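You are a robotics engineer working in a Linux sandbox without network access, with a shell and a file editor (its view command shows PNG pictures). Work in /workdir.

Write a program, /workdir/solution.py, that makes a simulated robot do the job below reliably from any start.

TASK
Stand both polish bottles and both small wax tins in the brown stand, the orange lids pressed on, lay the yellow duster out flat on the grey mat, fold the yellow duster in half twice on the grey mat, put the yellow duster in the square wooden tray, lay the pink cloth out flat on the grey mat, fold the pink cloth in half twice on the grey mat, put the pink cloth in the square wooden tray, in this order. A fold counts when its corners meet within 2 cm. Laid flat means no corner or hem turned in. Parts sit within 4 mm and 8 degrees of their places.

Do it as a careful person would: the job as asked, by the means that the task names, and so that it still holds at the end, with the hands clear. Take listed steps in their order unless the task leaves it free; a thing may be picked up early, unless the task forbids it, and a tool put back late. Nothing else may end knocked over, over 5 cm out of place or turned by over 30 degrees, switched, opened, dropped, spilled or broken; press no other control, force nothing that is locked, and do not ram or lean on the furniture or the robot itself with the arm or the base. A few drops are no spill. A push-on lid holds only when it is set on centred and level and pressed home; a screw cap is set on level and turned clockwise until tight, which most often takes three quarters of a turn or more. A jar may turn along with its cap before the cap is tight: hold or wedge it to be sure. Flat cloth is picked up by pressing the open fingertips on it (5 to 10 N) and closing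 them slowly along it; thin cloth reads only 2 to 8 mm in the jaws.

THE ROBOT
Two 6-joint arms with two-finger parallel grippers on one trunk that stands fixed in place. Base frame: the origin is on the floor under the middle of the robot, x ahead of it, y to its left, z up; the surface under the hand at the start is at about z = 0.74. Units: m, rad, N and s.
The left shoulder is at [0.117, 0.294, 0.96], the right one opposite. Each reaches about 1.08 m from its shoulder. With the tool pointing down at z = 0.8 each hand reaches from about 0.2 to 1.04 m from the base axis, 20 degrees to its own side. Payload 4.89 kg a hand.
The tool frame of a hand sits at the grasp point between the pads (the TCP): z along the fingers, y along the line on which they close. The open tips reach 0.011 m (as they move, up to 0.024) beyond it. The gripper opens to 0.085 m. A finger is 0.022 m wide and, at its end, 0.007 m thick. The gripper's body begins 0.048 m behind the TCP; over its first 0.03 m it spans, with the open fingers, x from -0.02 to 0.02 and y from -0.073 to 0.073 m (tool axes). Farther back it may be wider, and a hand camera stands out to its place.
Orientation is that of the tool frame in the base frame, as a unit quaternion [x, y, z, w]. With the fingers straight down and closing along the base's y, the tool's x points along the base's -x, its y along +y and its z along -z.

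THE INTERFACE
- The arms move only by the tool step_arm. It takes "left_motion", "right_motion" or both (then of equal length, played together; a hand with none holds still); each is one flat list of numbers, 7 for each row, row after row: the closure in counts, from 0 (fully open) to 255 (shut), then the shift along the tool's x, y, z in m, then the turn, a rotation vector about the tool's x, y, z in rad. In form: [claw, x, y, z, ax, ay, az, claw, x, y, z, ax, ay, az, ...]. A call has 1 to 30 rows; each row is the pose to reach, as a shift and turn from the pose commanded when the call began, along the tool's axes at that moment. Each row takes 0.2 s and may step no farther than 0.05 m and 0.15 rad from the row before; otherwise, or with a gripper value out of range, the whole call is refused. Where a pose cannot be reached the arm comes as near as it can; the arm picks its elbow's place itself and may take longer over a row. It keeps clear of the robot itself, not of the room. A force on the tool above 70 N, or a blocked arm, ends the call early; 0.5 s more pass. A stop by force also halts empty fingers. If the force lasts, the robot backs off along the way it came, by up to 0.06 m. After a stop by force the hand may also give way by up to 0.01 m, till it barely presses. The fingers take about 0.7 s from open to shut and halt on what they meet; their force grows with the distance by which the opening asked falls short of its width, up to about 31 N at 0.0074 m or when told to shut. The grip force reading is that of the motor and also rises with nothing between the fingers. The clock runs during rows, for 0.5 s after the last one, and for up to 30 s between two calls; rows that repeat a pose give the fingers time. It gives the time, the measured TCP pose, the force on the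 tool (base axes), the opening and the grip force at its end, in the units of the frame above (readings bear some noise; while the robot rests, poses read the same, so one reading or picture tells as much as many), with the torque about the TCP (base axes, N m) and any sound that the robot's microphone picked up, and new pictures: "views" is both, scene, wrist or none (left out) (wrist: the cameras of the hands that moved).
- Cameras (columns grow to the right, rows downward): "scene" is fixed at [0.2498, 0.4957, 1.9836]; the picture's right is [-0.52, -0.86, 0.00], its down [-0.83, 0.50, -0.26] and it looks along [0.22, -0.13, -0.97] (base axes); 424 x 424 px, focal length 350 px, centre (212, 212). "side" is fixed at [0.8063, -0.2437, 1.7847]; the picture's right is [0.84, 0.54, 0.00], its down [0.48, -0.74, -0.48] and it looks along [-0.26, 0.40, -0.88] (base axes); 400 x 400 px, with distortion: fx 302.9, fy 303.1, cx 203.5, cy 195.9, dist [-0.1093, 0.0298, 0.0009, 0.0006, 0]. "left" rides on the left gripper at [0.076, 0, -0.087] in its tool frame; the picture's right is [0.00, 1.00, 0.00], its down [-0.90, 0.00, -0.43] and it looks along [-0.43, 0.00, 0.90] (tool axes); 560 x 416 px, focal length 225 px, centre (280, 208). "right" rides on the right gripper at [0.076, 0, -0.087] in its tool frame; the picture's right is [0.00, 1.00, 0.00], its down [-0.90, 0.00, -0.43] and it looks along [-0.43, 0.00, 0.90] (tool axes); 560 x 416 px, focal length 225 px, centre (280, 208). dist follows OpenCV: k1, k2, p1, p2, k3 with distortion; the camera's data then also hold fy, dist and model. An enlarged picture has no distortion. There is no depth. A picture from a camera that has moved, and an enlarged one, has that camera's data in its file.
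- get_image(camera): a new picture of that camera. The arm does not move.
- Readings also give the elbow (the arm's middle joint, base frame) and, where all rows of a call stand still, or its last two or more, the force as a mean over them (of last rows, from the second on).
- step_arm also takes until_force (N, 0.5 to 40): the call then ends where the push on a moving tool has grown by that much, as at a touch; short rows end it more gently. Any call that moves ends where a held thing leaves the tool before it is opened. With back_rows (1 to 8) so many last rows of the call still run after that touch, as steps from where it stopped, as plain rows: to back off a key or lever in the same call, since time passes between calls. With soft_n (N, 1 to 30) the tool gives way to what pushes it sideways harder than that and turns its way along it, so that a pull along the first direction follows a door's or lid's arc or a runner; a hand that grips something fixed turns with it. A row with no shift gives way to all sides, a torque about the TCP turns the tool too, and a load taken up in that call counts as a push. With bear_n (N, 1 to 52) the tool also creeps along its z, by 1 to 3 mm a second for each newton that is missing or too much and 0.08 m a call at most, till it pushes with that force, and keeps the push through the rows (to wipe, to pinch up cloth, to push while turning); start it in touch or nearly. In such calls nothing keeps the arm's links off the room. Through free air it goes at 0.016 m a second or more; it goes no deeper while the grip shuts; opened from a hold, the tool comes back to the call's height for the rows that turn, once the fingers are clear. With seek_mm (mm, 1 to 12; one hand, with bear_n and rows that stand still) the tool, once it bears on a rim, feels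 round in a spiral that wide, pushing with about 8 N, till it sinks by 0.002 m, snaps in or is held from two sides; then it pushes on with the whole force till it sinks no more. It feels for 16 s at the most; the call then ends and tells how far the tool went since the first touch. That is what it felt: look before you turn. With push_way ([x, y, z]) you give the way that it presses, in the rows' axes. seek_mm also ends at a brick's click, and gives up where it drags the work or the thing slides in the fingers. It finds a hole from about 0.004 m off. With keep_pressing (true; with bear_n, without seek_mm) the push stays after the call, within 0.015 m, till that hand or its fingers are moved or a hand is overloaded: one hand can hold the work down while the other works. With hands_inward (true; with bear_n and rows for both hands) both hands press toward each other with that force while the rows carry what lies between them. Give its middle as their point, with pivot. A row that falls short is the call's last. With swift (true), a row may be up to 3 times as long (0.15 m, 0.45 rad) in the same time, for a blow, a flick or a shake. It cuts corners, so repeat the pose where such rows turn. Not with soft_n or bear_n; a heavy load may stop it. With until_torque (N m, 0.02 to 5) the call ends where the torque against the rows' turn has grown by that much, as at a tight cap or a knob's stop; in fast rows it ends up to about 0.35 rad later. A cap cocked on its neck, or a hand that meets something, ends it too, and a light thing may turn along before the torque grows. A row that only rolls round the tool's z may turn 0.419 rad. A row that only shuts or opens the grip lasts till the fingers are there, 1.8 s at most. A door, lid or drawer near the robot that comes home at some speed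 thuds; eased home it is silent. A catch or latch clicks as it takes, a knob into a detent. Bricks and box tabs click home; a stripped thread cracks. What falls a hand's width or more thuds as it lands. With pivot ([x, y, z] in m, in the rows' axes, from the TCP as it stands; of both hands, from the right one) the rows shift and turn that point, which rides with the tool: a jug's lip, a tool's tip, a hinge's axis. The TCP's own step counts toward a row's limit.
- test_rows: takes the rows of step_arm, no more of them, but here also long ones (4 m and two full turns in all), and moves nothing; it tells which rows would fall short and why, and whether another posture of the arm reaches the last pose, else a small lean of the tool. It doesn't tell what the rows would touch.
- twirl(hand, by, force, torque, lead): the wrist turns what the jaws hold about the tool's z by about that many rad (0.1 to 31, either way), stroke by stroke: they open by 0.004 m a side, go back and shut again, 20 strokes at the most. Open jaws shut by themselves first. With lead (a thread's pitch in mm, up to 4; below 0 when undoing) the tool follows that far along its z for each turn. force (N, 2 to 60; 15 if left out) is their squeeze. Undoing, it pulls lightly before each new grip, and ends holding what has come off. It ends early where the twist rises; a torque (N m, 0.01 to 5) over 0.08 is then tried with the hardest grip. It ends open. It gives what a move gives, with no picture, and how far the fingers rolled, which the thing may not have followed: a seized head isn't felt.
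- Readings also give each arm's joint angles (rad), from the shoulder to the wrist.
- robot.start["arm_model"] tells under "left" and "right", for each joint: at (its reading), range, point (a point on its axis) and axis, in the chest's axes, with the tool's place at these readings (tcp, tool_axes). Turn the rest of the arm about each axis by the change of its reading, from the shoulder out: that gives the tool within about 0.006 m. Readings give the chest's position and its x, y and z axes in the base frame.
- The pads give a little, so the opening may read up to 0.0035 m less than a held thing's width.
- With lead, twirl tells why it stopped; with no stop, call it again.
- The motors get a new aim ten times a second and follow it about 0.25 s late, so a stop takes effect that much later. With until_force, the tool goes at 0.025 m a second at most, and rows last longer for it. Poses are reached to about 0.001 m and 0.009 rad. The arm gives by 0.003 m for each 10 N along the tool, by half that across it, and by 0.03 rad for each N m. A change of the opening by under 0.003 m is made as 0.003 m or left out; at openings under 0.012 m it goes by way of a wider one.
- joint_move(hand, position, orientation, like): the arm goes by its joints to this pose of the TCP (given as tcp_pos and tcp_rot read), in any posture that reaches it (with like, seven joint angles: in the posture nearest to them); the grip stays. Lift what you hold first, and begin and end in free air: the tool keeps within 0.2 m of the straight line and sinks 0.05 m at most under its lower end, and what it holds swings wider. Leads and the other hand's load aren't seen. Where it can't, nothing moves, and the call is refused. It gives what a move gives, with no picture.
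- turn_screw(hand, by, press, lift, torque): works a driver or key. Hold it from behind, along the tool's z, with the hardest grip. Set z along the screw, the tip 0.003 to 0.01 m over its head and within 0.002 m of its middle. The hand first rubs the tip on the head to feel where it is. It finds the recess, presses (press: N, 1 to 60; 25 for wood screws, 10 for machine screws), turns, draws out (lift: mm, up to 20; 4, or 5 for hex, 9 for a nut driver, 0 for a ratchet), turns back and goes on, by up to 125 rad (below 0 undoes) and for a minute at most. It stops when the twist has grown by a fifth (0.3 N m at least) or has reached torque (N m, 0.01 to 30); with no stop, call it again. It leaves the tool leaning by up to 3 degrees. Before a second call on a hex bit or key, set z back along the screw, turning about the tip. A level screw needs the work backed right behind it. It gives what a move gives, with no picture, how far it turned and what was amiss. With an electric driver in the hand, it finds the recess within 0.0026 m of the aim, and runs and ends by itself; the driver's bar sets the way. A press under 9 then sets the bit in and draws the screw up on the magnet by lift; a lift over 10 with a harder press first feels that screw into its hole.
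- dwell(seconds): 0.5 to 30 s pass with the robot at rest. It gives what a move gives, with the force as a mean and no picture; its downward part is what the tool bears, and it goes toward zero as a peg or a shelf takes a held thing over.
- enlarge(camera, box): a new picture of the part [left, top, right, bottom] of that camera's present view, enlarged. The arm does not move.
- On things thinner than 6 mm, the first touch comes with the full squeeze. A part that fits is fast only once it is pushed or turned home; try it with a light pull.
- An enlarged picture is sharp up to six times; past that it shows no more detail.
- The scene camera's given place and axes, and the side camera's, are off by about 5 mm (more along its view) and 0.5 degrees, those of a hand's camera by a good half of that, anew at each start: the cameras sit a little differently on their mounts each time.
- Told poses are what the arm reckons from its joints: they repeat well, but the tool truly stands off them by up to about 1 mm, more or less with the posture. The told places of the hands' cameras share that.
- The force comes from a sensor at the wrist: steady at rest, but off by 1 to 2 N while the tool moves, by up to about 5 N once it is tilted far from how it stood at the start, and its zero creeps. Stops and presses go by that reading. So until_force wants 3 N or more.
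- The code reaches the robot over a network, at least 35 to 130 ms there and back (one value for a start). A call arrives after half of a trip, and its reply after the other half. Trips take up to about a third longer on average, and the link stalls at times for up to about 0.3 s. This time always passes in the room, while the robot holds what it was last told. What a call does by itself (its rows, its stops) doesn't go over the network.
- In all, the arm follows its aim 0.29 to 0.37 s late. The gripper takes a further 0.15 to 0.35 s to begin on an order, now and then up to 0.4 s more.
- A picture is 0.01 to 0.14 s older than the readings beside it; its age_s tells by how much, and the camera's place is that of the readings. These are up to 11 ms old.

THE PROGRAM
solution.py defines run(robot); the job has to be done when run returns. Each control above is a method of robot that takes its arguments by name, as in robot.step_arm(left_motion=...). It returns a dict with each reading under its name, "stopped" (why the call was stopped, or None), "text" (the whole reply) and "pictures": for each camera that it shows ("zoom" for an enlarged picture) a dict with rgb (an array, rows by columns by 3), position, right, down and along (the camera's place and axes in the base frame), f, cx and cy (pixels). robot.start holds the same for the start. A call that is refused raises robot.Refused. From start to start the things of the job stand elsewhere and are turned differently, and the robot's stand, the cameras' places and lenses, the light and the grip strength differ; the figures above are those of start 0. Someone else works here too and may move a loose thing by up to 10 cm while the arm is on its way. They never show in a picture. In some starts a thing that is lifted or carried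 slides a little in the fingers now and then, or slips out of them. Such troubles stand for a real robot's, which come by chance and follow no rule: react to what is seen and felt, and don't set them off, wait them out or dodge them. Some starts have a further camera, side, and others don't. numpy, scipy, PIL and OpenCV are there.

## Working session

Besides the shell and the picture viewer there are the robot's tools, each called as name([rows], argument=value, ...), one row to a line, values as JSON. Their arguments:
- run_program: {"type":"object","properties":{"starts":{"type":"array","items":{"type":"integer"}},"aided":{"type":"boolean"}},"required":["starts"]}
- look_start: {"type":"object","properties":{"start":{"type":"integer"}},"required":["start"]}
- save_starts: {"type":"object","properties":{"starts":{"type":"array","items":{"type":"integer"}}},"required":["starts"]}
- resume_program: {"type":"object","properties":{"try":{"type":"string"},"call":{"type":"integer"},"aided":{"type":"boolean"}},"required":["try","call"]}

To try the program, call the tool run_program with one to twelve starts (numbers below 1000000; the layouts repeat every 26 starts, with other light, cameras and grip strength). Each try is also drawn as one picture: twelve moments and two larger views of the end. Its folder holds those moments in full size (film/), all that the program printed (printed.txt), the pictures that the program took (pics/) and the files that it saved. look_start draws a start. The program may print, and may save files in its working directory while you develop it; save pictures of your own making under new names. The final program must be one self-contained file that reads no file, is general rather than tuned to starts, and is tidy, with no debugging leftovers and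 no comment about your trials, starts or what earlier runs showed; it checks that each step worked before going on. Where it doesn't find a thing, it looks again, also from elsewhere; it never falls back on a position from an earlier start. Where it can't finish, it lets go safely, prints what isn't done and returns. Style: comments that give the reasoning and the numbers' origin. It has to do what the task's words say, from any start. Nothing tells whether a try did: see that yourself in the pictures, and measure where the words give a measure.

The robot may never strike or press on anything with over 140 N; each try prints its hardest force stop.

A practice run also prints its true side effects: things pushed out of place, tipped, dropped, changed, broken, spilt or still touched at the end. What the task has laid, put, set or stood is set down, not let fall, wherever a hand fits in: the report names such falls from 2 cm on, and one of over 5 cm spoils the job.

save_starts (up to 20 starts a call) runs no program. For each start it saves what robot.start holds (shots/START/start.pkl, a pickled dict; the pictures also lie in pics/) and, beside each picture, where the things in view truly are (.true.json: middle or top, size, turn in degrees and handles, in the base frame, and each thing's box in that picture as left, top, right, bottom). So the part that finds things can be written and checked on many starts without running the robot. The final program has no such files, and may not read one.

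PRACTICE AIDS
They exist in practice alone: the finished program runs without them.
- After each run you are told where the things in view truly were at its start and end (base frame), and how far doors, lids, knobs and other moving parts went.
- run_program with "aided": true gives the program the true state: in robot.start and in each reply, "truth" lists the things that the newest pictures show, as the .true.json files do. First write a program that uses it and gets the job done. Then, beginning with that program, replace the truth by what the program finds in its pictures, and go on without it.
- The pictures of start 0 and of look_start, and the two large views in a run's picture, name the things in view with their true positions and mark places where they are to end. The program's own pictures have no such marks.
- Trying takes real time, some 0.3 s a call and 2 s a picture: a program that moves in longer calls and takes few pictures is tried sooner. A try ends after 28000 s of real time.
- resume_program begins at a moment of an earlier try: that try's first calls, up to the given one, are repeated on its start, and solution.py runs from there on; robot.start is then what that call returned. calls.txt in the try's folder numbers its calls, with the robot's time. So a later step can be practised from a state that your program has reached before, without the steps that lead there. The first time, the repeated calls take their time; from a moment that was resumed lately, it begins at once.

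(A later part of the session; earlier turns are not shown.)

```bash
cd /workdir; head -c 29000 src/60_cloth.py
```

```text
# ---------------------------------------------------------------------------------------------
# The tray
# ---------------------------------------------------------------------------------------------
TRAY_HALF = np.array([0.125, 0.1225])
TRAY_FLOOR, TRAY_RIM = TABLE_Z + 0.007, TABLE_Z + 0.035


class Tray:
    def __init__(self, rig):
        self.rig = rig
        self.middle, self.along = rig.mat + [0.18, -0.4], None      # where to look first
        self.level = TRAY_FLOOR     # on which the next cloth comes to lie

    def find(self):
        rig = self.rig
        for shift in ((0, 0), (0, 0), (-0.12, 0), (0, 0.15), (0, 0), (0, 0)):
            centre = self.middle + shift
            rig.travel({LEFT: rig.park(LEFT), RIGHT: rig.vantage(RIGHT, centre, 0.42, heading(RIGHT, centre))}, JAW, hold=2)
            if self.seen_in(rig.look_at(RIGHT, centre, 0.24, TRAY_RIM), centre) and dist(self.middle, centre) < 0.05:
                return
        raise Trouble('the tray was not found')

    def seen_in(self, view, near):
        """Takes the tray's place from its wooden rim in a view of the right hand, if it shows."""
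        red, blue, _ = view.chroma(self.rig.grey[RIGHT])
        grid = Grid(near, 0.26, 0.002)
        found = find_box(grid, grid.draw(view, (red > 0.04) * (blue < -0.17) * view.free(), TRAY_RIM), TRAY_HALF, 0.007)
        if found:
            self.middle, self.along = found
            self.rig.keep_clear_of('tray', self.middle, self.along, TRAY_HALF, TRAY_RIM)
        return bool(found)

    def holds(self, points, margin=0.0):
        """Whether all points lie within the tray's outer edge by the margin."""
        local = (np.asarray(points) - self.middle) @ np.array([self.along, across(self.along)]).T
        return bool(np.all(np.abs(local) < TRAY_HALF - margin))


# ---------------------------------------------------------------------------------------------
# One cloth, from its heap to the tray
# ---------------------------------------------------------------------------------------------
HEAP, FLAT, STRIP, PACKET = range(4)
STAGES = ('not laid flat', 'not folded', 'folded only once', 'not in the tray')
INSET_GRIP = 0.014      # a finger is 22 mm wide, so this far from a corner it is wholly on the hem
class Spoiled(Exception): pass  # dev


def doubt(excess, scale):
    """1 while a measure keeps within its limit, falling off as it exceeds it."""
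    return float(np.exp(-(max(excess, 0) / scale) ** 2))


def cleanness(scan, grip):
    """How likely the inner finger is to meet a single layer there, and the outer one bare ground."""
    def spots(runs):
        return np.array([grip.xy + s * grip.inward + t * across(grip.inward) for s in runs for t in (-0.009, 0, 0.009)])

    inner, outer = spots(np.linspace(-0.004, 0.024, 7)), spots((-0.024, -0.018))
    on_cloth = scan.grid.read(scan.mask, inner)
    if on_cloth.mean() < 0.6:
        return 0.0
    low = doubt(np.percentile(scan.grid.read(scan.height, inner)[on_cloth], 85) - 0.006, 0.008)
    return (0.15 + 0.85 * low) * (1 - 0.7 * scan.grid.read(scan.mask, outer).mean())


def rank_pairs(scan, hung_from):
    """Pairs of grips for two hands, as (worth, grip, grip, whether they span a whole hem).

    Hung from two neighbouring corners the cloth falls flat. Hung from any fair length of one
    hem it shows the opposite hem with both its corners. Two tips at random only spread it a little.
    A hem lies lower than a fold; also, folds run toward the place that the cloth last hung from.
    """
    count = len(scan.outline)
    tips = {corner.index: corner for corner in scan.corners}
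    spots = sorted(set(tips) | {i for i in range(0, count, 5) if all(abs(wrap(i - k, count)) > 7 for k in tips)})

    def grip_at(index, sense):
        """For a hem that runs on from here along the outline (sense 1) or against it."""
        if index not in tips:
            return edge_grip(scan.outline[index], scan.inward[index])
        arm = tips[index].arms[sense < 0]
        return edge_grip(tips[index].xy + INSET_GRIP / np.tan(min(tips[index].angle, np.pi / 2) / 2) * arm, sense * across(arm))

    grips = {(i, sense): grip_at(i, sense) for i in spots for sense in (1, -1)}
    clean = {key: cleanness(scan, grip) for key, grip in grips.items()}
    pairs = []
    for a, b in itertools.permutations(spots, 2):
        steps, span = (b - a) % count, dist(grips[a, 1].xy, grips[b, -1].xy)
        if not 0.09 < span < LONG or steps > count / 2:
            continue
        along = unit(scan.outline[b] - scan.outline[a])
        bow = (scan.stretch(a, steps) - scan.outline[a]) @ across(along)
        low = doubt(np.mean(scan.stretch(a, steps, scan.rim) > 0.0065) - 0.2, 0.3)
        ray = (scan.outline[a] + scan.outline[b]) / 2 - hung_from
        if np.linalg.norm(ray) > 0.15 and unit(ray) @ across(along) < -0.55:
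            low = max(low, 0.6)
        # An outward bulge hides a corner; an inward one may be just a pleat in the hem.
        one_hem = low * doubt(-bow.min() - 0.012, 0.018) * doubt(bow.max() - 0.015, 0.03)
        merits = [tips[i].merit if i in tips else 0 for i in (a, b)]
        both = merits[0] * merits[1]
        between = any(c.merit > 0.4 and 0 < (c.index - a) % count < steps for c in scan.corners)
        whole = both * max(one_hem, 0.0 if between else 0.55)
        part = (1 - both) * max(one_hem, 0.25 * (a in tips and b in tips)) * (span + 0.1 * sum(merits))
        single = clean[a, 1] * clean[b, -1]
        pairs.append((whole * single ** 0.5 + part * single ** 0.2, grips[a, 1], grips[b, -1], whole > 0.3))
    return pairs


class Cloth:
    def __init__(self, rig, hands, tray, fabric):
        self.rig, self.hands, self.tray, self.fabric = rig, hands, tray, fabric
        self.place = rig.mat + [-0.03, 0.42]    # where to look first: the bench left of the mat
        # Places for the flat, the halved and the quartered cloth that both arms reach with ease.
        self.site = self.near((0.55, 0), LONG / 2 + 0.04)
        self.strip_site = self.near((0.62, 0), (0.17, 0.11))
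        self.packet_site = self.near((0.58, 0), 0.11)
        self.hung_from = self.place
        self.hangs_by_one = 0       # in a row
        self.missed = []            # grips that have failed on the cloth as it lies now
        self.dragged, self.ironed = [], []      # the flaws treated since it was last laid down
        self.repairs, self.slid = 0, False      # since then
        self.hangs_in_vain = 0      # of a cloth that lay open already
        self.open_side = None       # of the folded cloth: the way from its middle to its free hems
        self.ridge_side = np.zeros(2)   # and to its second fold
        self.stage = HEAP
        self.count = 0; V['name'] = fabric.name; self.truth = None  # dev

    def run(self, rounds=60):
        """Each round looks at the cloth and takes it a stage on, or back to the start if it lies badly."""
        self.locate()
        for _ in range(rounds):
            if time.time() - _T0 > V['limit']: break  # dev
            try:
                scan = self.scan()
                in_tray = self.tray.holds(scan.middle)
                V['peek'] = self.stage > HEAP  # dev
                if self.stage >= STRIP and self.is_packet(scan) and (in_tray or self.on_mat(scan.outline)):
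                    if self.stage == PACKET and in_tray:
                        return
                    self.stage = PACKET
                    self.stow(scan)
                elif self.stage >= FLAT and self.is_strip(scan):
                    self.stage = STRIP
                    self.fold_again(scan)
                elif self.is_flat(scan):
                    self.fold_once(scan)
                elif self.stage > HEAP and scan.area < 0.65 * SHORT * LONG:
                    self.stage = HEAP
                    self.unfold(scan)
                else:
                    self.stage = HEAP
                    self.flatten(scan)
            except Trouble as trouble:
                note('TROUBLE', trouble)  # dev
                self.hands.let_go(self.site)
        raise Trouble('the %s is %s' % (self.fabric.name, STAGES[self.stage]))

    def near(self, wish, margin):
        """The place, that far inside the mat, which is nearest to the one wished for."""
        return np.clip(wish, self.rig.mat - MAT_HALF + margin, self.rig.mat + MAT_HALF - margin)

    # ----- seeing

    def locate(self):
        """Finds the cloth in a wide view, trying further places if it is not where it was left."""
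        rig = self.rig
        bench = Grid(rig.mat + BENCH.mean(axis=0), (BENCH[1] - BENCH[0]) / 2 + [0.05, 0], 0.004)
        for centre in (self.place, rig.mat, rig.mat + [-0.1, 0.35], rig.mat + [0.1, 0.3], rig.mat + [0, -0.35]):
            hand = self.watcher(centre)
            rig.travel({hand: rig.vantage(hand, centre, 0.55, heading(hand, centre))}, JAW, hold=1)
            view = rig.look(hand)
            colour = bench.draw(view, self.fabric.colour(*view.chroma(rig.grey[hand])) * view.free(), MAT_Z + 0.01)
            if (colour > 0.5).sum() * bench.cell ** 2 > 0.006:      # a tight heap covers twice that
                self.place = bench.points()[largest_patch(colour > 0.5)[0]].mean(axis=0)
                return
        raise Trouble('the %s was not found' % self.fabric.name)

    def watcher(self, xy):
        """The hand that looks at this place; the other one is sent out of the way."""
        hand, other = HANDS if xy[1] > self.rig.mat[1] - MAT_HALF[1] else HANDS[::-1]
        if dist(self.rig.pose(other)[:3], self.rig.park(other)[:3]) > 0.01:
            self.rig.travel({other: self.rig.park(other)}, JAW)
        return hand

    def frame(self, hand):
        """The middle and half the size of a box round the cloth, from where the hand stands."""
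        view, grid = self.rig.look(hand), Grid(self.place, 0.36, 0.003)
        colour = grid.draw(view, self.fabric.colour(*view.chroma(self.rig.grey[hand])) * view.free(), MAT_Z + 0.005)
        outline = grid.xy(largest_patch((colour > 0.5) & self.rig.on_bench(grid.points(), 0.05))[1])
        return (outline.max(axis=0) + outline.min(axis=0)) / 2, np.ptp(outline, axis=0) / 2 + 0.025

    def views(self, hand):
        """Four views, a quarter of their height apart, give the heights to about a millimetre."""
        rig, views, half = self.rig, [], None
        for _ in range(3):
            rig.travel({hand: rig.vantage(hand, self.place, 0.5, 0.0, (0, min(0, rig.corner[1] - 0.3 - self.place[1]) - 0.07))}, JAW, hold=2)
            centre, half = self.frame(hand)
            moved, self.place = dist(centre, self.place), centre
            if moved < 0.07:
                break
        height = np.clip(3.3 * half.max(), 0.36, 0.5)
        aside = min(0, rig.corner[1] - 0.3 - self.place[1])     # room for the arm by the wall
        for k, (dx, dy) in enumerate(0.14 * height * np.array([(0, -1), (-1, 0), (0, 1), (0.85, 0)])):
            goal = rig.vantage(hand, self.place, height, 0.0, (dx, dy + aside))
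            if rig.clearance({hand: goal}) > 0.005:
                if k or dist(goal[:3], rig.pose(hand)[:3]) > 0.03:
                    rig.travel({hand: goal}, JAW, hold=2)
                views.append(rig.look_at(hand, self.place, half + 0.01))
        if len(views) < 2:
            raise Trouble('no two views are to be had')
        return views, half

    def scan(self):
        for _ in range(3):
            with suppress(Trouble):
                hand = self.watcher(self.place)
                views, half = self.views(hand)
                floor = TRAY_FLOOR if self.tray.holds(self.place) else MAT_Z
                scan = Scan(views, self.rig.grey[hand], self.fabric, self.place, half + 0.025, floor)
                # Cut off by the frame, it has been moved between the views.
                if np.all(np.abs(scan.outline - self.place) < half - 0.004) and scan.area > 0.006:
                    self.place = scan.middle
                    self.record(scan, hand)  # dev
                    return scan
                note('  badscan', half, np.abs(scan.outline - self.place).max(axis=0), scan.area)  # dev
            self.locate()
        raise Trouble('the %s could not be made out' % self.fabric.name)

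    def record(self, scan, hand):  # dev
        rig = self.rig  # dev
        self.truth = t = next((t for t in rig.truth or [] if t['name'] == self.fabric.name), None)  # dev
        self.count += 1; V['tag'] = '%s%02d' % (self.fabric.name[0], self.count)  # dev
        pickle.dump(dict(views=[v.picture for v in scan.views], mount=rig.mount[hand], grey=rig.grey[hand], centre=scan.grid.origin + np.array(scan.grid.size) / 2000, half=np.array(scan.grid.size) / 2000, truth=t, name=self.fabric.name, mat=rig.mat, hung=self.hung_from, stage=self.stage, open_side=self.open_side, ridge_side=self.ridge_side, floor=TRAY_FLOOR if self.tray.holds(self.place) else MAT_Z), open('scan_%s%02d.pkl' % (self.fabric.name[0], self.count), 'wb'))  # dev
        self.errors = None  # dev
        if t:  # dev
            c = np.array(t['own_corners']); d = np.linalg.norm(c[:, None] - c, axis=2)  # dev
            self.errors = (min(max(d[0, 1], d[2, 3]), max(d[1, 2], d[0, 3])), d.max())  # dev
        note('scan', self.fabric.name[0], self.count, rig.state['time'], round(time.time() - _T0), 'area %.4f' % scan.area, t and 'open %.2f e1 %.0f e2 %.0f' % (t['lies_open'], self.errors[0] * 1000, self.errors[1] * 1000), [round(c.merit, 2) for c in scan.corners], t and t['own_corners'])  # dev
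        self.show(scan)  # dev

    def show(self, scan, plan=None):  # dev
        cv2.imwrite('scan_%s%02d.png' % (self.fabric.name[0], self.count), scan.picture(self.truth, [(g.xy, g.inward * max(g.gap, 0.01) / 2) for g in (plan.grips.values() if plan else ())]))  # dev

    # ----- spreading

    def line(self, curve, pull, middle):
        """Where to let the cloth hang so that the middle of the hands' way comes near that place. All
        of it stays over the mat, so a cloth that slips out falls neither off the bench nor on the stand."""
        low, high = curve[:, 0].min(), curve[:, 0].max()
        slack = np.maximum(MAT_HALF - [0.05, 0.04] - (high - low) / 2 * np.abs(pull), 0)
        return np.clip(middle, self.rig.mat - slack, self.rig.mat + slack) - (high + low) / 2 * pull

    def lift(self, scan, plan):
        self.show(scan, plan)  # dev
        self.missed += [grip.xy for grip in plan.grips.values()]
        self.hands.pinch(plan)
        self.missed, self.dragged, self.ironed, self.repairs, self.slid = [], [], [], 0, False
        self.hands.go(plan.up, 0.035)

    def hang(self, scan, plan):
        self.lift(scan, plan)
        if len(plan.grips) == 2 and plan.widening() > 0.01:
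            self.hands.stretch(plan)
        self.hands.go(plan.down, 0.03)
        self.hands.release(plan)
        self.hung_from = np.mean([path[-1][:2] for path in plan.down.values()], axis=0)
        hung = np.mean([path[0][2] for path in plan.down.values()]) - MAT_Z - 0.025
        self.place = self.hung_from - (hung / 2 - 0.015) * plan.pull

    def fresh(self, grip):
        """A factor against grips that have just failed, with some chance in it."""
        return 0.35 ** sum(dist(grip.xy, xy) < 0.018 for xy in self.missed) * np.exp(0.1 * self.hands.chance.normal())

    def hangs_by_two(self, grips, length, width):
        """The longer the drag, the surer is the lowest hem to unroll."""
        for order, k, drag in itertools.product((grips, grips[::-1]), range(4), (0.10, 0.05)):
            pull, curve = way(k * np.pi / 2), lay_curve(length, drag)
            line = self.line(curve, pull, self.site - (drag + BLADE) / 2 * pull)
            for handicap, plan in self.hands.hangs(dict(zip(HANDS, order)), curve, width, line, pull):
                yield handicap + 8 * (0.10 - drag), plan

    def spread(self, scan):
        """Hangs the cloth from the most promising pair of places, or else from one, and lays it down."""
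        on_mat = np.all(np.abs(scan.middle - self.rig.mat) < MAT_HALF)
        pairs = [(worth * self.fresh(a) * self.fresh(b), a, b, whole)
                 for worth, a, b, whole in (rank_pairs(scan, self.hung_from) if on_mat else ())]
        tried = []
        for worth, a, b, whole in sorted(pairs, key=lambda pair: -pair[0]):
            if worth < 0.11 / (1 + self.hangs_by_one) or len(tried) > 7:
                break
            if any(dist(a.xy, c.xy) + dist(b.xy, d.xy) < 0.03 for c, d in tried):
                continue
            tried.append((a, b))
            span = dist(a.xy, b.xy)
            taut = whole and span > SHORT - 2 * INSET_GRIP - 0.012
            width = span if taut else min(span + (0.2 if whole else 0.08), LONG - 2 * INSET_GRIP)
            # Laid down with its other face up, the cloth has the held hem turned over. That is
            # worth it only now and then, to bring a stubborn fold from below to the top.
            lead = (a.inward + b.inward) * (1 if self.hangs_in_vain % 3 == 2 else -1)
            plan = self.hands.easiest(
                (handicap + 1.5 * (not plan.leads(lead)), plan)
                for handicap, plan in self.hangs_by_two((a, b), LONG - BLADE if whole else 0.33, width))
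            if plan:
                note('PAIR', round(worth, 2), whole, round(span, 2), plan.pull.round(), 'flip' if plan.leads(a.inward + b.inward) else 'plain', round(dist(plan.down[LEFT][0][:2], plan.down[LEFT][-1][:2]), 2))  # dev
                self.hang(scan, plan)
                self.hangs_by_one = 0
                return
        if tried and dist(scan.middle, self.site) > 0.05 and not self.slid:
            self.slid = True
            note('NUDGE', (self.site - scan.middle).round(3))  # dev
            if self.slide(scan, self.site - scan.middle):
                return
        self.spread_by_one(scan, self.single_grips(scan))

    def single_grips(self, scan):
        """Tips of the outline, best first: hung from a corner the cloth shows the opposite one.
        The tip farthest from where it last hung is a corner. Pinches from above come last."""
        options = []
        for corner in scan.corners:
            grip = edge_grip(corner.xy, unit(corner.arms[0] + corner.arms[1]), BLADE + 0.006)
            far = dist(corner.xy, self.hung_from)
            options.append(((0.2 + corner.merit) * (0.3 + cleanness(scan, grip)) * (0.1 + far) ** 2 * self.fresh(grip), grip))
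        tips = [grip for _, grip in sorted(options, key=lambda option: -option[0])]
        spot = scan.middle + 0.012 * self.hands.chance.normal(size=2)
        if tips and len(self.missed) < 2:
            spot = tips[0].xy + 0.03 * unit(scan.middle - tips[0].xy)
        from_above = [Grip(spot, way(k * np.pi / 4), 0.05, 9) for k in range(4)]
        # A tight heap only slides away from a finger at its edge.
        tight = scan.area < 0.25 * SHORT * LONG
        return from_above + tips if (len(self.missed) % 3 < 2) == tight else tips + from_above

    def spread_by_one(self, scan, grips):
        """One hand draws the cloth across the mat, best from right to left: that leaves its lowest
        corner lying bare where both hands can reach it."""
        curve = lay_curve(0.39, 0.03)
        for grip in grips:
            plan = self.hands.easiest(
                (handicap + 0.4 * (pull[1] < 0) + 1.5 * plan.leads(grip.inward) * (grip.gap < 0.05), plan)
                for hand in HANDS for pull in (way(np.pi / 2), way(-np.pi / 2))
                for handicap, plan in self.hands.hangs({hand: grip}, curve, 0, self.line(curve, pull, self.site - 0.03 * pull), pull))
            if plan:
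                note('ONE', list(plan.starts), plan.pull.round(), grip.gap, round(plan.turn, 1), plan.leads(grip.inward))  # dev
                self.hang(scan, plan)
                self.hangs_by_one += 1
                return
        raise Trouble('no grip on the %s is within reach' % self.fabric.name)

    # ----- making it quite flat

    def on_mat(self, points, margin=0.0):
        return bool(np.all(np.abs(points - self.rig.mat) < MAT_HALF - margin))

    def is_flat(self, scan):
        return scan.area > 0.95 * SHORT * LONG and not Sheet(scan).flaws(self.ironed)

    def flatten(self, scan):
        """A crease outlasts hanging, so a cloth that is open but for its rim is mended where it lies.
        From above, a part turned under looks much like one turned over: each gets both cures."""
        sheet = Sheet(scan)
        if all(flaw.among(self.ironed) for flaw in sheet.flaws(self.ironed)):
            sheet = Sheet(scan, self.ironed)
        flaws = sheet.flaws(self.ironed)
        note('  flaws', round(sheet.beyond, 3), [(round(f.depth, 3), round(np.degrees(bearing(-f.inward)))) for f in flaws])  # dev
        if scan.area > 0.76 * SHORT * LONG and sheet.beyond < 0.015 and flaws and flaws[0].depth < 0.085:
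            self.repairs += 1
            if self.repairs < 8 and (self.draw_out(scan, flaws) or self.iron(sheet, flaws)):
                return
            self.hangs_in_vain += 1
        self.spread(scan)

    def slide(self, scan, shift):
        """Slides the cloth by shift, with the fingers just behind its leading edge. False if out of reach."""
        ahead = (scan.outline - scan.middle) @ unit(shift)
        off_line = np.abs((scan.outline - scan.middle) @ across(unit(shift)))
        spot = scan.middle + (ahead[off_line < 0.02].max() - 0.05) * unit(shift)
        plan = self.hands.easiest(option for k in range(4)
                                  for option in self.hands.slides(Grip(spot, way(k * np.pi / 4), 0.03, 4), shift))
        if plan:
            self.show(scan, plan)  # dev
            self.hands.drag(plan)
            self.place, self.hung_from = self.place + shift, self.hung_from + shift
        return bool(plan)

    def draw_out(self, scan, flaws):
        """Slides the cloth away from its flaws: what is turned under stays behind and unrolls,
        at half the pace of the cloth."""
        open_flaws = [flaw for flaw in flaws if not flaw.among(self.dragged)]
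        best = (0.008, None)
        for angle, run in itertools.product(np.arange(16) * np.pi / 8, (0.05, 0.07, 0.09, 0.12)):
            shift = run * way(angle)
            gain = sum(np.clip(shift @ flaw.inward / 2 - 0.008, 0, flaw.depth + 0.008) * (way(angle) @ flaw.inward)
                       for flaw in open_flaws)
            gain -= 0.3 * sum(np.clip(-shift @ flaw.inward / 2, 0, flaw.depth) for flaw in flaws)
            gain -= 0.04 * dist(scan.middle + shift, self.site) + 0.006 * (not self.on_mat(scan.outline + shift, 0.005))
            if gain > best[0] and self.on_mat(scan.outline[(scan.inward @ shift) < -0.3 * run] + shift, -0.012):
                best = (gain, shift)
        if best[1] is None:
            return False
        note('DRAG', best[1].round(3), round(best[0], 3))  # dev
        self.dragged += [flaw for flaw in open_flaws if best[1] @ flaw.inward > 0.03]
        return self.slide(scan, best[1])

    def iron(self, sheet, flaws):
        """Lays back each flap from above; the pinning finger comes down 24 mm inside its free edge."""
        done = []
        for flaw in [flaw for flaw in flaws if not flaw.among(self.ironed)][:5]:
            pin, gap = flaw.depth + np.clip(flaw.depth, 0.018, 0.04) + 0.024, 0.013
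            grip = Grip(sheet.clip(flaw.xy + (pin - gap / 2) * flaw.inward, 0.016), flaw.inward, gap, 5, tilt=0.08)
            plan = self.hands.easiest(self.hands.slides(grip, -(min(pin, JAW - 0.002) - gap) / 2 * flaw.inward))
            if plan:
                note('IRON', round(flaw.depth, 3), round(np.degrees(bearing(-flaw.inward))), list(plan.starts))  # dev
                self.marks = getattr(self, 'marks', []) + list(plan.grips.values())  # dev
                self.hands.iron(plan)
                done.append(flaw)
        self.show(sheet.scan, Plan(dict(enumerate(getattr(self, 'marks', []))), 0, 0, 0, 0)); self.marks = []  # dev
        self.ironed += done
        return bool(done)

    def bring_near(self, scan):
        """Slides the cloth to the site, well on the mat and within reach of both hands."""
        note('NUDGE', (self.site - scan.middle).round(3))  # dev
        if dist(scan.middle, self.site) < 0.015 or not self.slide(scan, self.site - scan.middle):
            self.spread(scan)

    # ----- folding

    def side(self, scan, outward):
        """The index of the side that faces this way."""
        return int(np.argmin([hem.inward @ outward for hem in scan.hems]))

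    def is_strip(self, scan):
        if self.errors: return 0.038 < scan.area < 0.053 and self.errors[0] < 0.035 and self.errors[1] > 0.25 and self.on_mat(scan.outline)  # dev
        return 0.038 < scan.area < 0.053 and self.on_mat(scan.outline)

    def is_packet(self, scan):
        if self.errors: return self.tray.holds(scan.middle) or 0.017 < scan.area < 0.028 and self.errors[1] < 0.05  # dev
        return 0.017 < scan.area < 0.028

    def halvings(self, grips, length, quarters, site):
        """Ways to take the cloth by these grips on one end and lay it down halved, near the site.
        The ways to face in the end are given in quarter turns from straight ahead."""
        curve, inward = fold_curve(length), grips[0].inward
        for order, k, nearer in itertools.product((grips, grips[::-1]), quarters, (0, 0.06)):
            pull = way(k * np.pi / 2)
            line = self.line(curve, pull, site - 0.02 * pull - [nearer, 0])
            for handicap, plan in self.hands.hangs(dict(zip(HANDS, order)), curve, dist(*(g.xy for g in grips)), line, pull, steady=True):
                if plan.leads(-inward):
                    yield handicap + 5 * nearer, plan

    def free_corner(self, hand, near, outward):
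        """The corner of the half that lies already, as seen by the hand that holds the other."""
        view, grid = self.rig.look_at(hand, near, 0.07), Grid(near, 0.06, 0.001)
        cloth = grid.draw(view, self.fabric.colour(*view.chroma(self.rig.grey[hand])) * view.free(), MAT_Z + 0.003)
        self.sight = grid, grid.draw(view, view.rgb, MAT_Z + 0.003)[:, :, ::-1].copy()  # dev
        with suppress(Trouble):
            corner = tip_of(grid.xy(largest_patch(cloth > 0.5)[1]), outward)
            if dist(corner, near) < 0.05:
                return corner
        return near

    def halve(self, scan, plan, corners, short=0.0, layers=1):
        """Carries out a fold. Before the upper half comes down, the hands look where the lower one
        has come to lie, and aim the held corners (given by hand) at its corners, less short."""
        hands = self.hands
        self.lift(scan, plan)
        hands.peek(plan, 'up')  # dev
        hands.go({hand: path[:6] for hand, path in plan.down.items()}, 0.025)
        hands.peek(plan, 'half')  # dev
        ends = {hand: path[-1][:2] for hand, path in plan.down.items()}
        middle = np.mean(list(ends.values()), axis=0)
        held, free = [], []
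        for hand, corner in corners.items():
            held.append(ends[hand] + turned(corner - plan.grips[hand].held, plan.turn))
            free.append(self.free_corner(hand, held[-1], unit(ends[hand] - middle) + plan.pull) - short * plan.pull)
            for p, c in ((held[-1], (255, 0, 0)), (free[-1], (0, 0, 255))): cv2.circle(self.sight[1], tuple(self.sight[0].cells(p).round().astype(int).tolist()), 2, c, -1)  # dev
            cv2.imwrite('sight_%s_%s.png' % (V['tag'], hand), self.sight[1])  # dev
            t = next((t for t in self.rig.truth or [] if t['name'] == V.get('name')), None)  # dev
            if t: note('    seen', ((free[-1] + short * plan.pull - np.array(sorted(t['own_corners'], key=lambda c: dist(c, [*held[-1], MAT_Z]))[:layers])[:, :2]) @ np.array([plan.pull, unit(ends[hand] - middle)]).T * 1000).round().tolist(), 'aim', ((free[-1] - held[-1]) @ np.array([plan.pull, unit(ends[hand] - middle)]).T * 1000).round().tolist())  # dev
        angle = wrap(bearing(free[0] - free[1]) - bearing(held[0] - held[1])) if len(held) == 2 else 0.0
        paths = {}
        for hand, end in ends.items():
            aim = np.mean(free, axis=0) + turned(end - np.mean(held, axis=0), angle)
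            paths[hand] = [q + share * np.r_[aim - end, 0, angle, 0, 0] for q, share in zip(plan.down[hand][6:], (0.5, 0.85, 1))]
        hands.go(paths, 0.015)
        hands.release(plan, MAT_Z + 0.003 * layers)
        hands.peek(plan, 'gone')  # dev
        self.place = self.hung_from = middle - 0.04 * plan.pull

    def fold_once(self, scan):
        """Both hands take a hem. A short one is best, as it leaves the wider strip; and one with flat
        corners, as those of the other hem are turned face down, which flattens them."""
        def options():
            for hem, far in zip(scan.hems, scan.hems[2:] + scan.hems[:2]):
                grips = [tuck_grip(hem.at(run), hem.inward) for run in (0.032, hem.length - 0
```

```bash
cd /workdir; tail -c +29001 src/60_cloth.py; cat src/90_run.py
```

```text
.032)]
                curl = max(scan.peak(end, 0.03) for end in hem.ends)
                for handicap, plan in self.halvings(grips, dist(hem.middle, far.middle), range(4), self.strip_site):
                    yield handicap + 40 * curl + 30 * (hem.length - SHORT) + 0.3 * abs(plan.pull[0]), plan

        plan = self.on_mat(scan.outline, 0.004) and self.hands.easiest(options())
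        if not plan or (dist(scan.middle, self.site) > 0.06 and max(np.hypot(*q[4:]) for q in plan.starts.values()) > 0.25):
            return self.bring_near(scan)
        self.stage = FLAT
        V['peek'] = True  # dev
        note('FOLD1', 'span', round(dist(plan.grips[LEFT].xy, plan.grips[RIGHT].xy), 3), plan.pull.round(2), round(plan.turn, 2), [q[4:].round(2) for q in plan.starts.values()])  # dev
        self.halve(scan, plan, {hand: scan.corner_by(grip.xy) for hand, grip in plan.grips.items()})
        self.open_side = plan.pull

    def fold_again(self, scan):
        """The same with both layers of one end of the strip. All four corners of the cloth come
        together at its open side, so that hand stands upright, which is surest to catch both layers.
        Round the fold the outer layer has 13 mm farther to go, and the held corners split that.

        The hands are only 10 cm apart. There is room for that if they are abreast, with the strip
        lying lengthwise.
        """
        free = self.side(scan, self.open_side)

        def options():
            for sense, inset in itertools.product((1, -1), (0.044, 0.036, 0.028)):
                hem, far = scan.hems[(free + sense) % 4], scan.hems[(free - sense) % 4]
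                runs = np.array([inset, hem.length - 0.022]) if sense == 1 else np.array([hem.length - inset, 0.022])
                depth = TUCK + 0.002 * len(self.missed)
                grips = [tuck_grip(hem.at(runs[0]), hem.inward, 2, depth, least=FOUR_LAYERS, upright=True),
                         tuck_grip(hem.at(runs[1]), hem.inward, 2, depth)]
                curl = scan.peak(hem.ends[int(sense < 0)], 0.03)
                for handicap, plan in self.halvings(grips, dist(hem.middle, far.middle), (0, 2), self.packet_site):
                    lean = max(np.hypot(*plan.starts[hand][4:]) for hand in HANDS if plan.grips[hand].upright)
                    if lean < 0.25:
                        yield handicap + 25 * curl + 20 * (0.044 - inset) + 4 * lean, plan

        plan = self.hands.easiest(options())
        if not plan:
            # Far to the left, only the left arm can lean out of the way: the fold goes to that side.
            turn = wrap(np.pi / 2 - bearing(scan.hems[free].inward), 2 * np.pi if self.strip_site[1] > 0.3 else np.pi)
            if abs(turn) < 0.1 and dist(scan.middle, self.strip_site) < 0.02:
                turn -= np.copysign(np.pi, turn)
            return self.place_anew(scan, self.strip_site, turn)
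        note('FOLD2', 'span', round(dist(plan.grips[LEFT].xy, plan.grips[RIGHT].xy), 3), plan.pull.round(2), round(plan.turn, 2), [q[4:].round(2) for q in plan.starts.values()])  # dev
        self.halve(scan, plan, {hand: scan.corner_by(grip.xy) for hand, grip in plan.grips.items() if grip.upright}, 0.005, 2)
        self.ridge_side, self.open_side = -plan.pull, plan.pull

    def place_anew(self, scan, goal, turn):
        """Turns and slides the folded cloth under two fingertips; its layers cling and go as one."""
        plan = self.hands.easiest(option for k in range(8) for option in self.hands.slides(
            Grip(scan.middle, way(k * np.pi / 8), 0.07, 5), goal - scan.middle, turn))
        if not plan:
            raise Trouble('the folded %s is out of reach' % self.fabric.name)
        note('SHIFT', list(plan.starts), (goal - scan.middle).round(3), round(turn, 2), [within_reach(h, p, TIPS)[[0, -1], 4:].round(2).tolist() for h, p in plan.down.items()])  # dev
        self.show(scan, plan)  # dev
        self.hands.drag(plan)
        self.place = goal
        self.open_side, self.ridge_side = turned(self.open_side, turn), turned(self.ridge_side, turn)

    def stow(self, scan):
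        """Slides the folded cloth to the mat's edge before the tray, its second fold to the fore,
        and from there draws it over the rim. Hung up and laid down again, its layers would shift."""
        self.tray.find()
        ridge = scan.hems[self.side(scan, self.ridge_side)]
        pull = max(way(bearing(self.tray.along) + np.arange(4) * np.pi / 2).T, key=lambda axis: -axis[1])
        # At the end of the arms' reach the cloth keeps to the tray's near side.
        stretch = min(dist(SHOULDER[hand][:2], self.tray.middle - 0.2 * pull) for hand in HANDS) - 0.9
        lane = self.tray.middle - np.clip(stretch, 0, 0.018) * across(pull)
        start = self.tray.middle - 0.27 * pull - np.clip(stretch, 0, 0.04) * across(pull)
        turn = wrap(bearing(pull) - bearing(-ridge.inward))
        if abs(turn) < 0.12 and np.all(np.abs(turned(start - scan.middle, -bearing(pull))) < (0.05, 0.015)):
            self.trail(scan, ridge, lane, pull, turn)
        else:
            self.place_anew(scan, start, turn)

    def trail(self, scan, ridge, lane, pull, turn):
        """Pinched 26 mm deep, the fold stands up in the jaws with all four layers: 8 mm less catches
        the outer layer alone, and 8 mm more bunches them. The fingertips pass 17 mm over the rim.

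        The first cloth is drawn on till the open fingers are 8 mm short of the far wall. The second
        is laid down as soon as it is in, so that it is not dragged over the first.
        """
        rig, tray = self.rig, self.tray
        grip = edge_grip(ridge.at(ridge.length / 2), ridge.inward, 0.026 + 0.002 * len(self.missed), tilt=-0.08, least=FOUR_LAYERS)
        high, low = TRAY_RIM + 0.017, tray.level + RELEASE_Z
        if tray.level == TRAY_FLOOR:
            curve = [(-0.14, high), (0, high), (0.05, high - 0.005), (0.078, low)]
        else:
            curve = [(-0.14, high), (-0.09, high + 0.005), (-0.03, high + 0.03), (0.005, high + 0.025), (0.035, low)]

        def options():
            for hand in HANDS:
                for start in self.hands.pinch_poses(hand, grip):
                    path = [pose(lane + run * pull, z, start[3] + turn) for run, z in curve]
                    yield 0, Plan({hand: grip}, {hand: start}, {hand: path[:-1]}, {hand: path[-1:]}, pull, turn)

        rig.boxes.pop('tray')
        try:
            plan = self.hands.easiest(options())
            if not plan:
                raise Trouble('the way to the tray is out of reach')
            note('STOW', list(plan.starts), round(turn, 2), [q[3:].round(2) for q in plan.starts.values()], [within_reach(h, p, TIPS)[:, 4:].round(2).tolist() for h, p in plan.down.items()])  # dev
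            self.missed.append(grip.xy)
            self.show(scan, plan)  # dev
            self.hands.pinch(plan)
            self.hands.go(plan.up, 0.012)
            self.hands.go(plan.down, 0.005, until_force=6)
            self.hands.release(plan)
        finally:
            rig.keep_clear_of('tray', tray.middle, tray.along, TRAY_HALF, TRAY_RIM)
        self.place = self.hung_from = tray.middle

    def unfold(self, scan):
        """Takes the cloth by its free hems, where a pinch catches one layer alone."""
        free = scan.hems[self.side(scan, self.open_side)]
        grips = [edge_grip(free.at(run), free.inward, BLADE + 0.004) for run in (0.02, free.length - 0.02)]
        note('UNFOLD', round(free.length, 3))  # dev
        if self.tray.holds(scan.middle): raise Spoiled  # dev
        plan = free.length > 0.25 and self.hands.easiest(
            (handicap + 1.5 * plan.leads(free.inward), plan)
            for handicap, plan in self.hangs_by_two(grips, LONG - BLADE, dist(grips[0].xy, grips[1].xy)))
        if plan:
            self.hang(scan, plan)
        else:
            self.spread_by_one(scan, sorted(grips, key=lambda grip: scan.peak(grip.xy, 0.02)) + self.single_grips(scan))


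def run(robot):
    rig = Rig(robot)
    hands = Hands(rig)
    V.update(limit=V.get('limit', 3300))  # dev
    hands.chance = np.random.default_rng(int(robot.start['pictures']['scene']['position'][0] * 1e5))  # dev
    try:
        rig.survey()
        pickle.dump((rig.mount, rig.grey, rig.mat), open('rig.pkl', 'wb'))  # dev
        tray = Tray(rig)
        tray.find()
        parts = Parts(rig, tray)
        try:
            if V.get('noparts'): rig.boxes['parts'] = (np.r_[rig.mat + [-0.32, -0.6], 0], np.r_[rig.mat + [-0.04, -0.275], 0.83]); parts.stand = rig.mat + [-0.015, -0.411]; raise Trouble('skipped')  # dev
            parts.run()
        except Trouble as trouble:
            print('Not done:', trouble)
            note('PARTSFAILED', trouble)  # dev
        note('parts done', rig.state['time'], time.time() - _T0)  # dev
        along = way(np.pi / 2) if parts.along is None else parts.along
        rig.keep_clear_of('stand', parts.stand, along, STAND_HALF, SEAT[LID] + LID.height)
        rig.keep_clear_of('bottles', parts.stand - 0.07 * along, along, (0.05, 0.02), SEAT[BOTTLE] + BOTTLE.height)
        for fabric in (YELLOW, PINK):
            note('CLOTH', fabric.name)  # dev
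            with suppress(Spoiled):  # dev
                Cloth(rig, hands, tray, fabric).run()
                note('DONE')  # dev
            tray.level = TRAY_FLOOR + 0.014
    except Trouble as trouble:
        print('Not done:', trouble)
        note('FAILED', trouble)  # dev
    note('end', rig.state['time'], time.time() - _T0)  # dev
```

```bash
cd /workdir; cat src/50_scan.py; cat src/00_head.py
```

```text
# ---------------------------------------------------------------------------------------------
# Seeing a cloth: its outline and its height, from several views of one hand camera
# ---------------------------------------------------------------------------------------------
@dataclass(frozen=True)
class Fabric:
    name: str

    def colour(self, red, blue, light):
        """By log colour ratios against the mat. Where the pink one's stripes cross it is nearly
        neutral, but twice as bright as the mat."""
        if self is YELLOW:
            return (blue < -0.55) & (red > 0.03) & (red < -0.45 * blue)
        return (red > np.where(light > 0.45, 0.035, 0.11)) & (blue > -0.085)


YELLOW, PINK = Fabric('yellow duster'), Fabric('pink cloth')
SHORT, LONG = 0.293, 0.315      # the sides of either cloth, measured in pictures of it lying flat
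STEP = 0.002        # spacing of the points of an outline


def sweep_heights(views, cloths, grid, levels):
    """For each cell the level on which the views' fine textures agree best, and how well.

    The cloth's edge and its shadow would drown the weave, so the texture is taken apart from them.
    """
    grains = []
    for view, cloth in zip(views, cloths):
        sizes = np.array([0.00078, 0.0033]) * view.lens[0, 0] / (view.place[2] - levels[0])     # the weave's, in pixels
        grains.append((view.grain(cloth, *sizes) + view.grain(~cloth, *sizes)) * view.free())
    scores = []
    for z in levels:
        maps = [grid.draw(view, grain, z) for view, grain in zip(views, grains)]
        joint, apart = sum(maps) ** 2, sum(m * m for m in maps)
        ratios = [cv2.GaussianBlur(joint, (0, 0), window) / (cv2.GaussianBlur(apart, (0, 0), window) + 0.05)
                  for window in np.array([0.0025, 0.006]) / grid.cell]
        scores.append((sum(ratios) / 2 - 1) / (len(views) - 1))
    scores = np.array(scores)
    best = np.clip(scores.argmax(axis=0), 1, len(levels) - 2)
    samples = [np.take_along_axis(scores, (best + k)[None], 0)[0] for k in (-1, 0, 1)]
    return np.interp(best + peak_shift(*samples), np.arange(len(levels)), levels), samples[1]


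def largest_patch(mask):
    """The largest connected part of a mask, with its holes filled, and its contour in cells."""
    mask = cv2.morphologyEx(mask.astype(np.uint8), cv2.MORPH_OPEN, np.ones((3, 3), np.uint8))
    contours = cv2.findContours(mask, cv2.RETR_EXTERNAL, cv2.CHAIN_APPROX_NONE)[0]
    if not contours:
        raise Trouble('the cloth is not in view')
    contour = max(contours, key=cv2.contourArea)
    return cv2.drawContours(np.zeros_like(mask), [contour], 0, 1, -1) > 0, contour[:, 0]


def tip_of(outline, outward):
    """The point of an outline that reaches farthest that way."""
    return outline[np.argmax(outline @ outward)]


@dataclass
class Corner:
    """A tip of the outline. merit, 0 to 1, tells how much it looks like a bare corner of the cloth."""
    index: int
    xy: np.ndarray
    arms: tuple     # the ways that the outline takes from here, forward and backward
    angle: float
    merit: float


def crossing(a, b):
    """Where two lines meet, each given as a point and a direction."""
    normals = np.array([across(a[1]), across(b[1])])
    return np.linalg.lstsq(normals, [normals[0] @ a[0], normals[1] @ b[0]], rcond=None)[0]


class Hem:
    """One of the four sides of a cloth that lies more or less open, or of a folded one."""

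    def __init__(self, points, rim):
        self.points, self.rim = points, rim
        core = np.float32(points[len(points) // 8:-(len(points) // 8)] * 1000)
        line = cv2.fitLine(core, cv2.DIST_L1, 0, 0.01, 0.01).ravel().astype(float)
        self.along = line[:2] * np.sign(line[:2] @ (points[-1] - points[0]))
        self.inward = across(self.along)
        self.line = (line[2:] / 1000, self.along)

    def join(self, before, after):
        """Its ends are where its line meets those of its neighbours."""
        self.ends = np.array([crossing(before.line, self.line), crossing(self.line, after.line)])
        self.length = dist(*self.ends)
        self.middle = self.ends.mean(axis=0)

    def at(self, run):
        """The point of the outline that far along from the first end."""
        return self.points[np.argmin(np.abs((self.points - self.ends[0]) @ self.along - run))]


class Scan:
    """The cloth as it lies. The outline runs anticlockwise; rim is the height just inside it."""

    def __init__(self, views, grey, fabric, centre, half, floor=MAT_Z):
        self.views, self.grey, self.fabric = views, grey, fabric
        self.grid = grid = Grid(centre, half, 0.001)
        levels = floor + np.r_[np.arange(-0.006, 0.03, 0.001), np.arange(0.03, 0.07, 0.0015)]
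        cloths = [cv2.morphologyEx(fabric.colour(*view.chroma(grey)).astype(np.uint8), cv2.MORPH_CLOSE,
                                   np.ones((3, 3), np.uint8)) > 0 for view in views]
        z, self.trust = sweep_heights(views, cloths, grid, levels)
        z = cv2.medianBlur(z.astype(np.float32), 5)
        seen = [grid.draw(view, view.free(), z) for view in views]
        votes = sum(s * grid.draw(view, np.float32(cloth), z) for view, cloth, s in zip(views, cloths, seen))
        self.mask, contour = largest_patch(cv2.GaussianBlur(votes / np.maximum(sum(seen), 1), (0, 0), 1) > 0.55)
        self.photo = grid.draw(views[0], views[0].rgb, z)  # dev
        self.area = self.mask.sum() * grid.cell ** 2
        self.middle = grid.points()[self.mask].mean(axis=0)
        self.height = z - self.ground(z, floor)
        self.trace(contour)
        self.corners = self.find_corners()

    def ground(self, z, floor):
        """The bare surface round the cloth as the cameras see it, so that their errors cancel."""
        gap = cv2.distanceTransform((~self.mask).astype(np.uint8), cv2.DIST_L2, 3) * self.grid.cell
        bare = (gap > 0.012) & (gap < 0.05) & (self.trust > 0.5) & (np.abs(z - floor) < 0.005)
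        if bare.sum() < 2000:
            return floor
        terms = np.dstack([self.grid.points() - self.middle, np.ones(z.shape)])
        fit = least_squares(lambda c: terms[bare][::7] @ c - z[bare][::7], [0, 0, floor], loss='cauchy', f_scale=0.001)
        return terms @ fit.x

    def trace(self, contour):
        line = self.grid.xy(contour[::-1] if cv2.contourArea(contour, oriented=True) < 0 else contour)
        line = sum(np.roll(line, k, axis=0) for k in range(-2, 3)) / 5
        line = np.vstack([line, line[:1]])
        run = np.r_[0, np.cumsum(np.linalg.norm(np.diff(line, axis=0), axis=1))]
        marks = np.arange(0, run[-1] - STEP / 2, STEP)
        self.outline = np.column_stack([np.interp(marks, run, line[:, k]) for k in (0, 1)])
        chord = np.roll(self.outline, -4, axis=0) - np.roll(self.outline, 4, axis=0)
        self.inward = across(chord.T).T / np.linalg.norm(chord, axis=1, keepdims=True)
        self.rim, self.band = self.inside(0.004, 0.012), self.inside(0.008, 0.024)

    def inside(self, near, far):
        """For each point of the outline, the cloth's height between two distances inward."""
        heights = np.median([self.grid.read(self.height, self.outline + depth * self.inward)
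                             for depth in np.linspace(near, far, 5)], axis=0)
        return np.median([np.roll(heights, k) for k in range(-3, 4)], axis=0)

    def stretch(self, start, count, values=None):
        """count points of the outline (or their values) from start on; backward if count < 0."""
        values = self.outline if values is None else values
        return values[(start + np.sign(count) * np.arange(abs(count))) % len(values)]

    def find_corners(self):
        ahead, behind = (np.roll(self.outline, -k, axis=0) - self.outline for k in (9, -9))
        angles = (bearing(behind.T) - bearing(ahead.T)) % (2 * np.pi)
        least = np.min([np.roll(angles, k) for k in range(-8, 9)], axis=0)
        corners = []
        for index in np.flatnonzero((angles == least) & (angles < 2.5)):
            arms, wobble, lines = [], 0, []
            for sense in (1, -1):
                points = self.stretch(index + 3 * sense, 15 * sense)
                arm = unit(points[-4:].mean(axis=0) - points[:4].mean(axis=0))
                wobble = max(wobble, np.ptp(points @ across(arm)))
                arms.append(arm)
                lines.append((points.mean(axis=0), arm))
            angle = (bearing(arms[1]) - bearing(arms[0])) % (2 * np.pi)
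            meet = crossing(*lines)
            blunt = dist(meet, self.outline[index])
            rim = np.percentile(self.stretch(index - 14, 29, self.rim), 80)
            # A bare corner is square, sharp, straight-sided and lies low; a fold stands over 10 mm high.
            doubt = np.array([(abs(angle - np.pi / 2) - 0.12) / 0.3, (blunt - 0.004) / 0.005,
                              (wobble - 0.002) / 0.004, (rim - 0.004) / 0.005])
            merit = float(np.exp(-np.sum(np.maximum(doubt, 0) ** 2)))
            corners.append(Corner(index, meet if blunt < 0.005 else self.outline[index], tuple(arms), angle, merit))
        return corners

    @cached_property
    def hems(self):
        """The outline cut into four, anticlockwise, at its farthest points along the diagonals."""
        tilt = np.radians(cv2.minAreaRect(np.float32(self.outline * 1000))[2])
        cuts = [int(np.argmax(self.outline @ way(tilt + (k + 0.5) * np.pi / 2))) for k in range(4)]
        counts = np.maximum((np.roll(cuts, -1) - cuts) % len(self.outline), 12) + 1
        hems = [Hem(self.stretch(cut, n), self.stretch(cut, n, self.rim)) for cut, n in zip(cuts, counts)]
        for k, hem in enumerate(hems):
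            hem.join(hems[k - 1], hems[(k + 1) % 4])
        return hems

    def corner_by(self, near):
        """The outline's tip at that corner of the four which is nearest to a point."""
        k = int(np.argmin([dist(hem.ends[0], near) for hem in self.hems]))
        return tip_of(self.outline, -self.hems[k].inward - self.hems[k - 1].inward)

    def peak(self, near, radius):
        """The cloth's greatest height round a point, bar the highest tenth, which may be noise."""
        inside = self.mask & (np.linalg.norm(self.grid.points() - near, axis=2) < radius) & (self.trust > 0.3)
        return np.percentile(self.height[inside], 90) if inside.any() else 0.0

    def picture(self, truth=None, marks=()):  # dev
        a = self.photo[:, :, ::-1].copy()  # dev
        b = cv2.applyColorMap(np.clip((self.height + 0.002) / 0.024 * 255, 0, 255).astype('u1'), cv2.COLORMAP_TURBO)  # dev
        b[~self.mask] //= 3  # dev
        px = lambda p: tuple(int(round(x)) for x in self.grid.cells(np.array(p)[:2]))  # dev
        for p, r in zip(self.outline, self.rim):  # dev
            cv2.circle(a, px(p), 0, (0, 255, 0) if r < 0.005 else (255, 255, 0) if r < 0.008 else (0, 0, 255), -1)  # dev
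        for c in self.corners:  # dev
            cv2.putText(a, '%d' % (c.merit * 99), px(c.xy), 0, 0.45, (255, 255, 255), 1)  # dev
        for i, p in enumerate(truth['own_corners'] if truth else []):  # dev
            cv2.circle(b, px(p), 5, (255, 255, 255), 1); cv2.putText(b, '%d' % i, px(np.array(p)[:2] + 0.005), 0, 0.45, (255, 255, 255), 1)  # dev
        for p, d in marks:  # dev
            cv2.line(a, px(p - d), px(p + d), (255, 0, 0), 2)  # dev
        pad = lambda m: cv2.copyMakeBorder(m, *[max(0, x) for n in m.shape[:2] for x in ((520 - n) // 2, 520 - n - (520 - n) // 2)], 0)[:520, :520]  # dev
        return np.vstack([pad(a), pad(b)])  # dev


@dataclass
class Flaw:
    """A place where a flat cloth would reach, and how far inward of it the cloth really begins."""
    xy: np.ndarray
    inward: np.ndarray
    depth: float
    offset: np.ndarray      # from the cloth's middle

    def among(self, treated):
        """Whether it has been treated before and has not got much better since."""
        same = [old for old in treated if old.inward @ self.inward > 0.8 and dist(old.offset, self.offset) < 0.06]
        return bool(same) and self.depth > min(old.depth for old in same) - 0.009


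class Sheet:
    """The rectangle that the cloth would cover if all of it lay flat.

    Where the cloth is short, either of two opposite sides could be the one that is turned in. A
    true hem lies lower than a fold, and a side that has been ironed in vain is likelier a true hem.
    """

    def __init__(self, scan, ironed=()):
        self.scan = scan
        trust = 1 / (1 + (np.maximum(scan.band, 0) / 0.007) ** 2)
        trust *= 1 + 0.35 * np.any([scan.inward @ flaw.inward > 0.9 for flaw in ironed], axis=0)
        best = -np.inf
        sides = np.array([SHORT, LONG])
        for hem, half, anchor in itertools.product(scan.hems, (sides / 2, sides[::-1] / 2), np.ndindex(2, 2)):
            axes = np.array([hem.along, hem.inward])
            local = scan.outline @ axes.T
            low, high = np.percentile(local, [6, 94], axis=0)
            middle = np.where(anchor, high - half, low + half)
            out = (np.abs(local - middle) - half).max(axis=1)
            score = trust @ np.exp(-(out / 0.004) ** 2) - 2 * np.sum(out > 0.007)
            if score > best:
                best, self.axes, self.half, self.middle, self.beyond = score, axes, half, middle @ axes, out.max()

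    def clip(self, xy, margin):
        return self.middle + np.clip(self.axes @ (xy - self.middle), margin - self.half, self.half - margin) @ self.axes

    def flaws(self, ironed):
        """Deepest first, 7 cm apart. A corner that is turned in is short by 14 mm or more, a hem
        by 20 mm. One that has been ironed may still curl up, and be short by up to 15 mm."""
        runs = np.linspace(-1, 1, 13)
        spots = {(a, b) for run in runs for end in (-1, 1) for a, b in ((run, end), (end, run))}
        found = []
        for spot in sorted(spots):
            xy = self.middle + (self.half * spot) @ self.axes
            edge = self.scan.outline[np.argmin(np.linalg.norm(self.scan.outline - xy, axis=1))]
            flaw = Flaw(xy, unit(edge - xy), dist(edge, xy), xy - self.middle)
            limit = 0.0155 if any(dist(old.offset, flaw.offset) < 0.05 for old in ironed) else 0.012
            if flaw.depth > limit and not self.scan.grid.read(self.scan.mask, xy):
                found.append(flaw)
        flaws = []
        for flaw in sorted(found, key=lambda flaw: -flaw.depth):
            if all(dist(flaw.xy + flaw.depth * flaw.inward, other.xy + other.depth * other.inward) > 0.07 for other in flaws):
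                flaws.append(flaw)
        return flaws
"""Polish stand and cloth folding for a two-armed robot.

The job: stand two bottles and two tins in the stand and press the lids on; then, for each of two
cloths, lay it flat on the mat, fold it twice and put it in the tray.

Everything is measured with the hand cameras, which are first calibrated on the mat's grain. Each
step is a loop of look, act and look again, so a slip or a moved thing only costs another round.
Lengths are in m, angles in rad, forces in N, all in the base frame unless said otherwise.
"""
import itertools
import pickle  # dev
import re
import time  # dev
from contextlib import suppress
from dataclasses import dataclass
from functools import cached_property

import cv2
import numpy as np
from scipy.optimize import least_squares
from scipy.spatial.transform import Rotation

np.set_printoptions(precision=4, suppress=True, linewidth=200)  # dev
_LOG = open('log.txt', 'w')  # dev
_T0 = time.time()  # dev
def note(*a): _LOG.write(' '.join(str(x) for x in a) + '\n'); _LOG.flush()  # dev

LEFT, RIGHT = 'left', 'right'
HANDS = (LEFT, RIGHT)
SIDE = {LEFT: 1, RIGHT: -1}

# The bench, which stands square to the robot. Its place is found anew at each start.
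TABLE_Z = 0.740
MAT_Z = TABLE_Z + 0.002
MAT_HALF = np.array([0.275, 0.25])
BENCH = np.array([[-0.305, -0.585], [0.325, 0.585]])    # its corners, from the middle of the mat
WALLS = BENCH[1] + 0.01             # the back wall and the left wall

JAW = 0.085                         # full opening


class Trouble(Exception):
    """A move or a step did not go as planned; the caller looks again and decides."""


def unit(v):
    return np.asarray(v, float) / (np.linalg.norm(v) + 1e-12)


def way(angle):
    """The level unit vector at this angle from the x axis."""
    return np.array([np.cos(angle), np.sin(angle)])


def bearing(v):
    return np.arctan2(v[1], v[0])


def across(v):
    """v turned a quarter turn to the left."""
    return np.array([-v[1], v[0]])


def turned(v, angle):
    return np.cos(angle) * np.asarray(v) + np.sin(angle) * across(v)


def wrap(angle, period=2 * np.pi):
    return (angle + period / 2) % period - period / 2


def dist(a, b):
    return float(np.linalg.norm(np.asarray(a) - np.asarray(b)))
```

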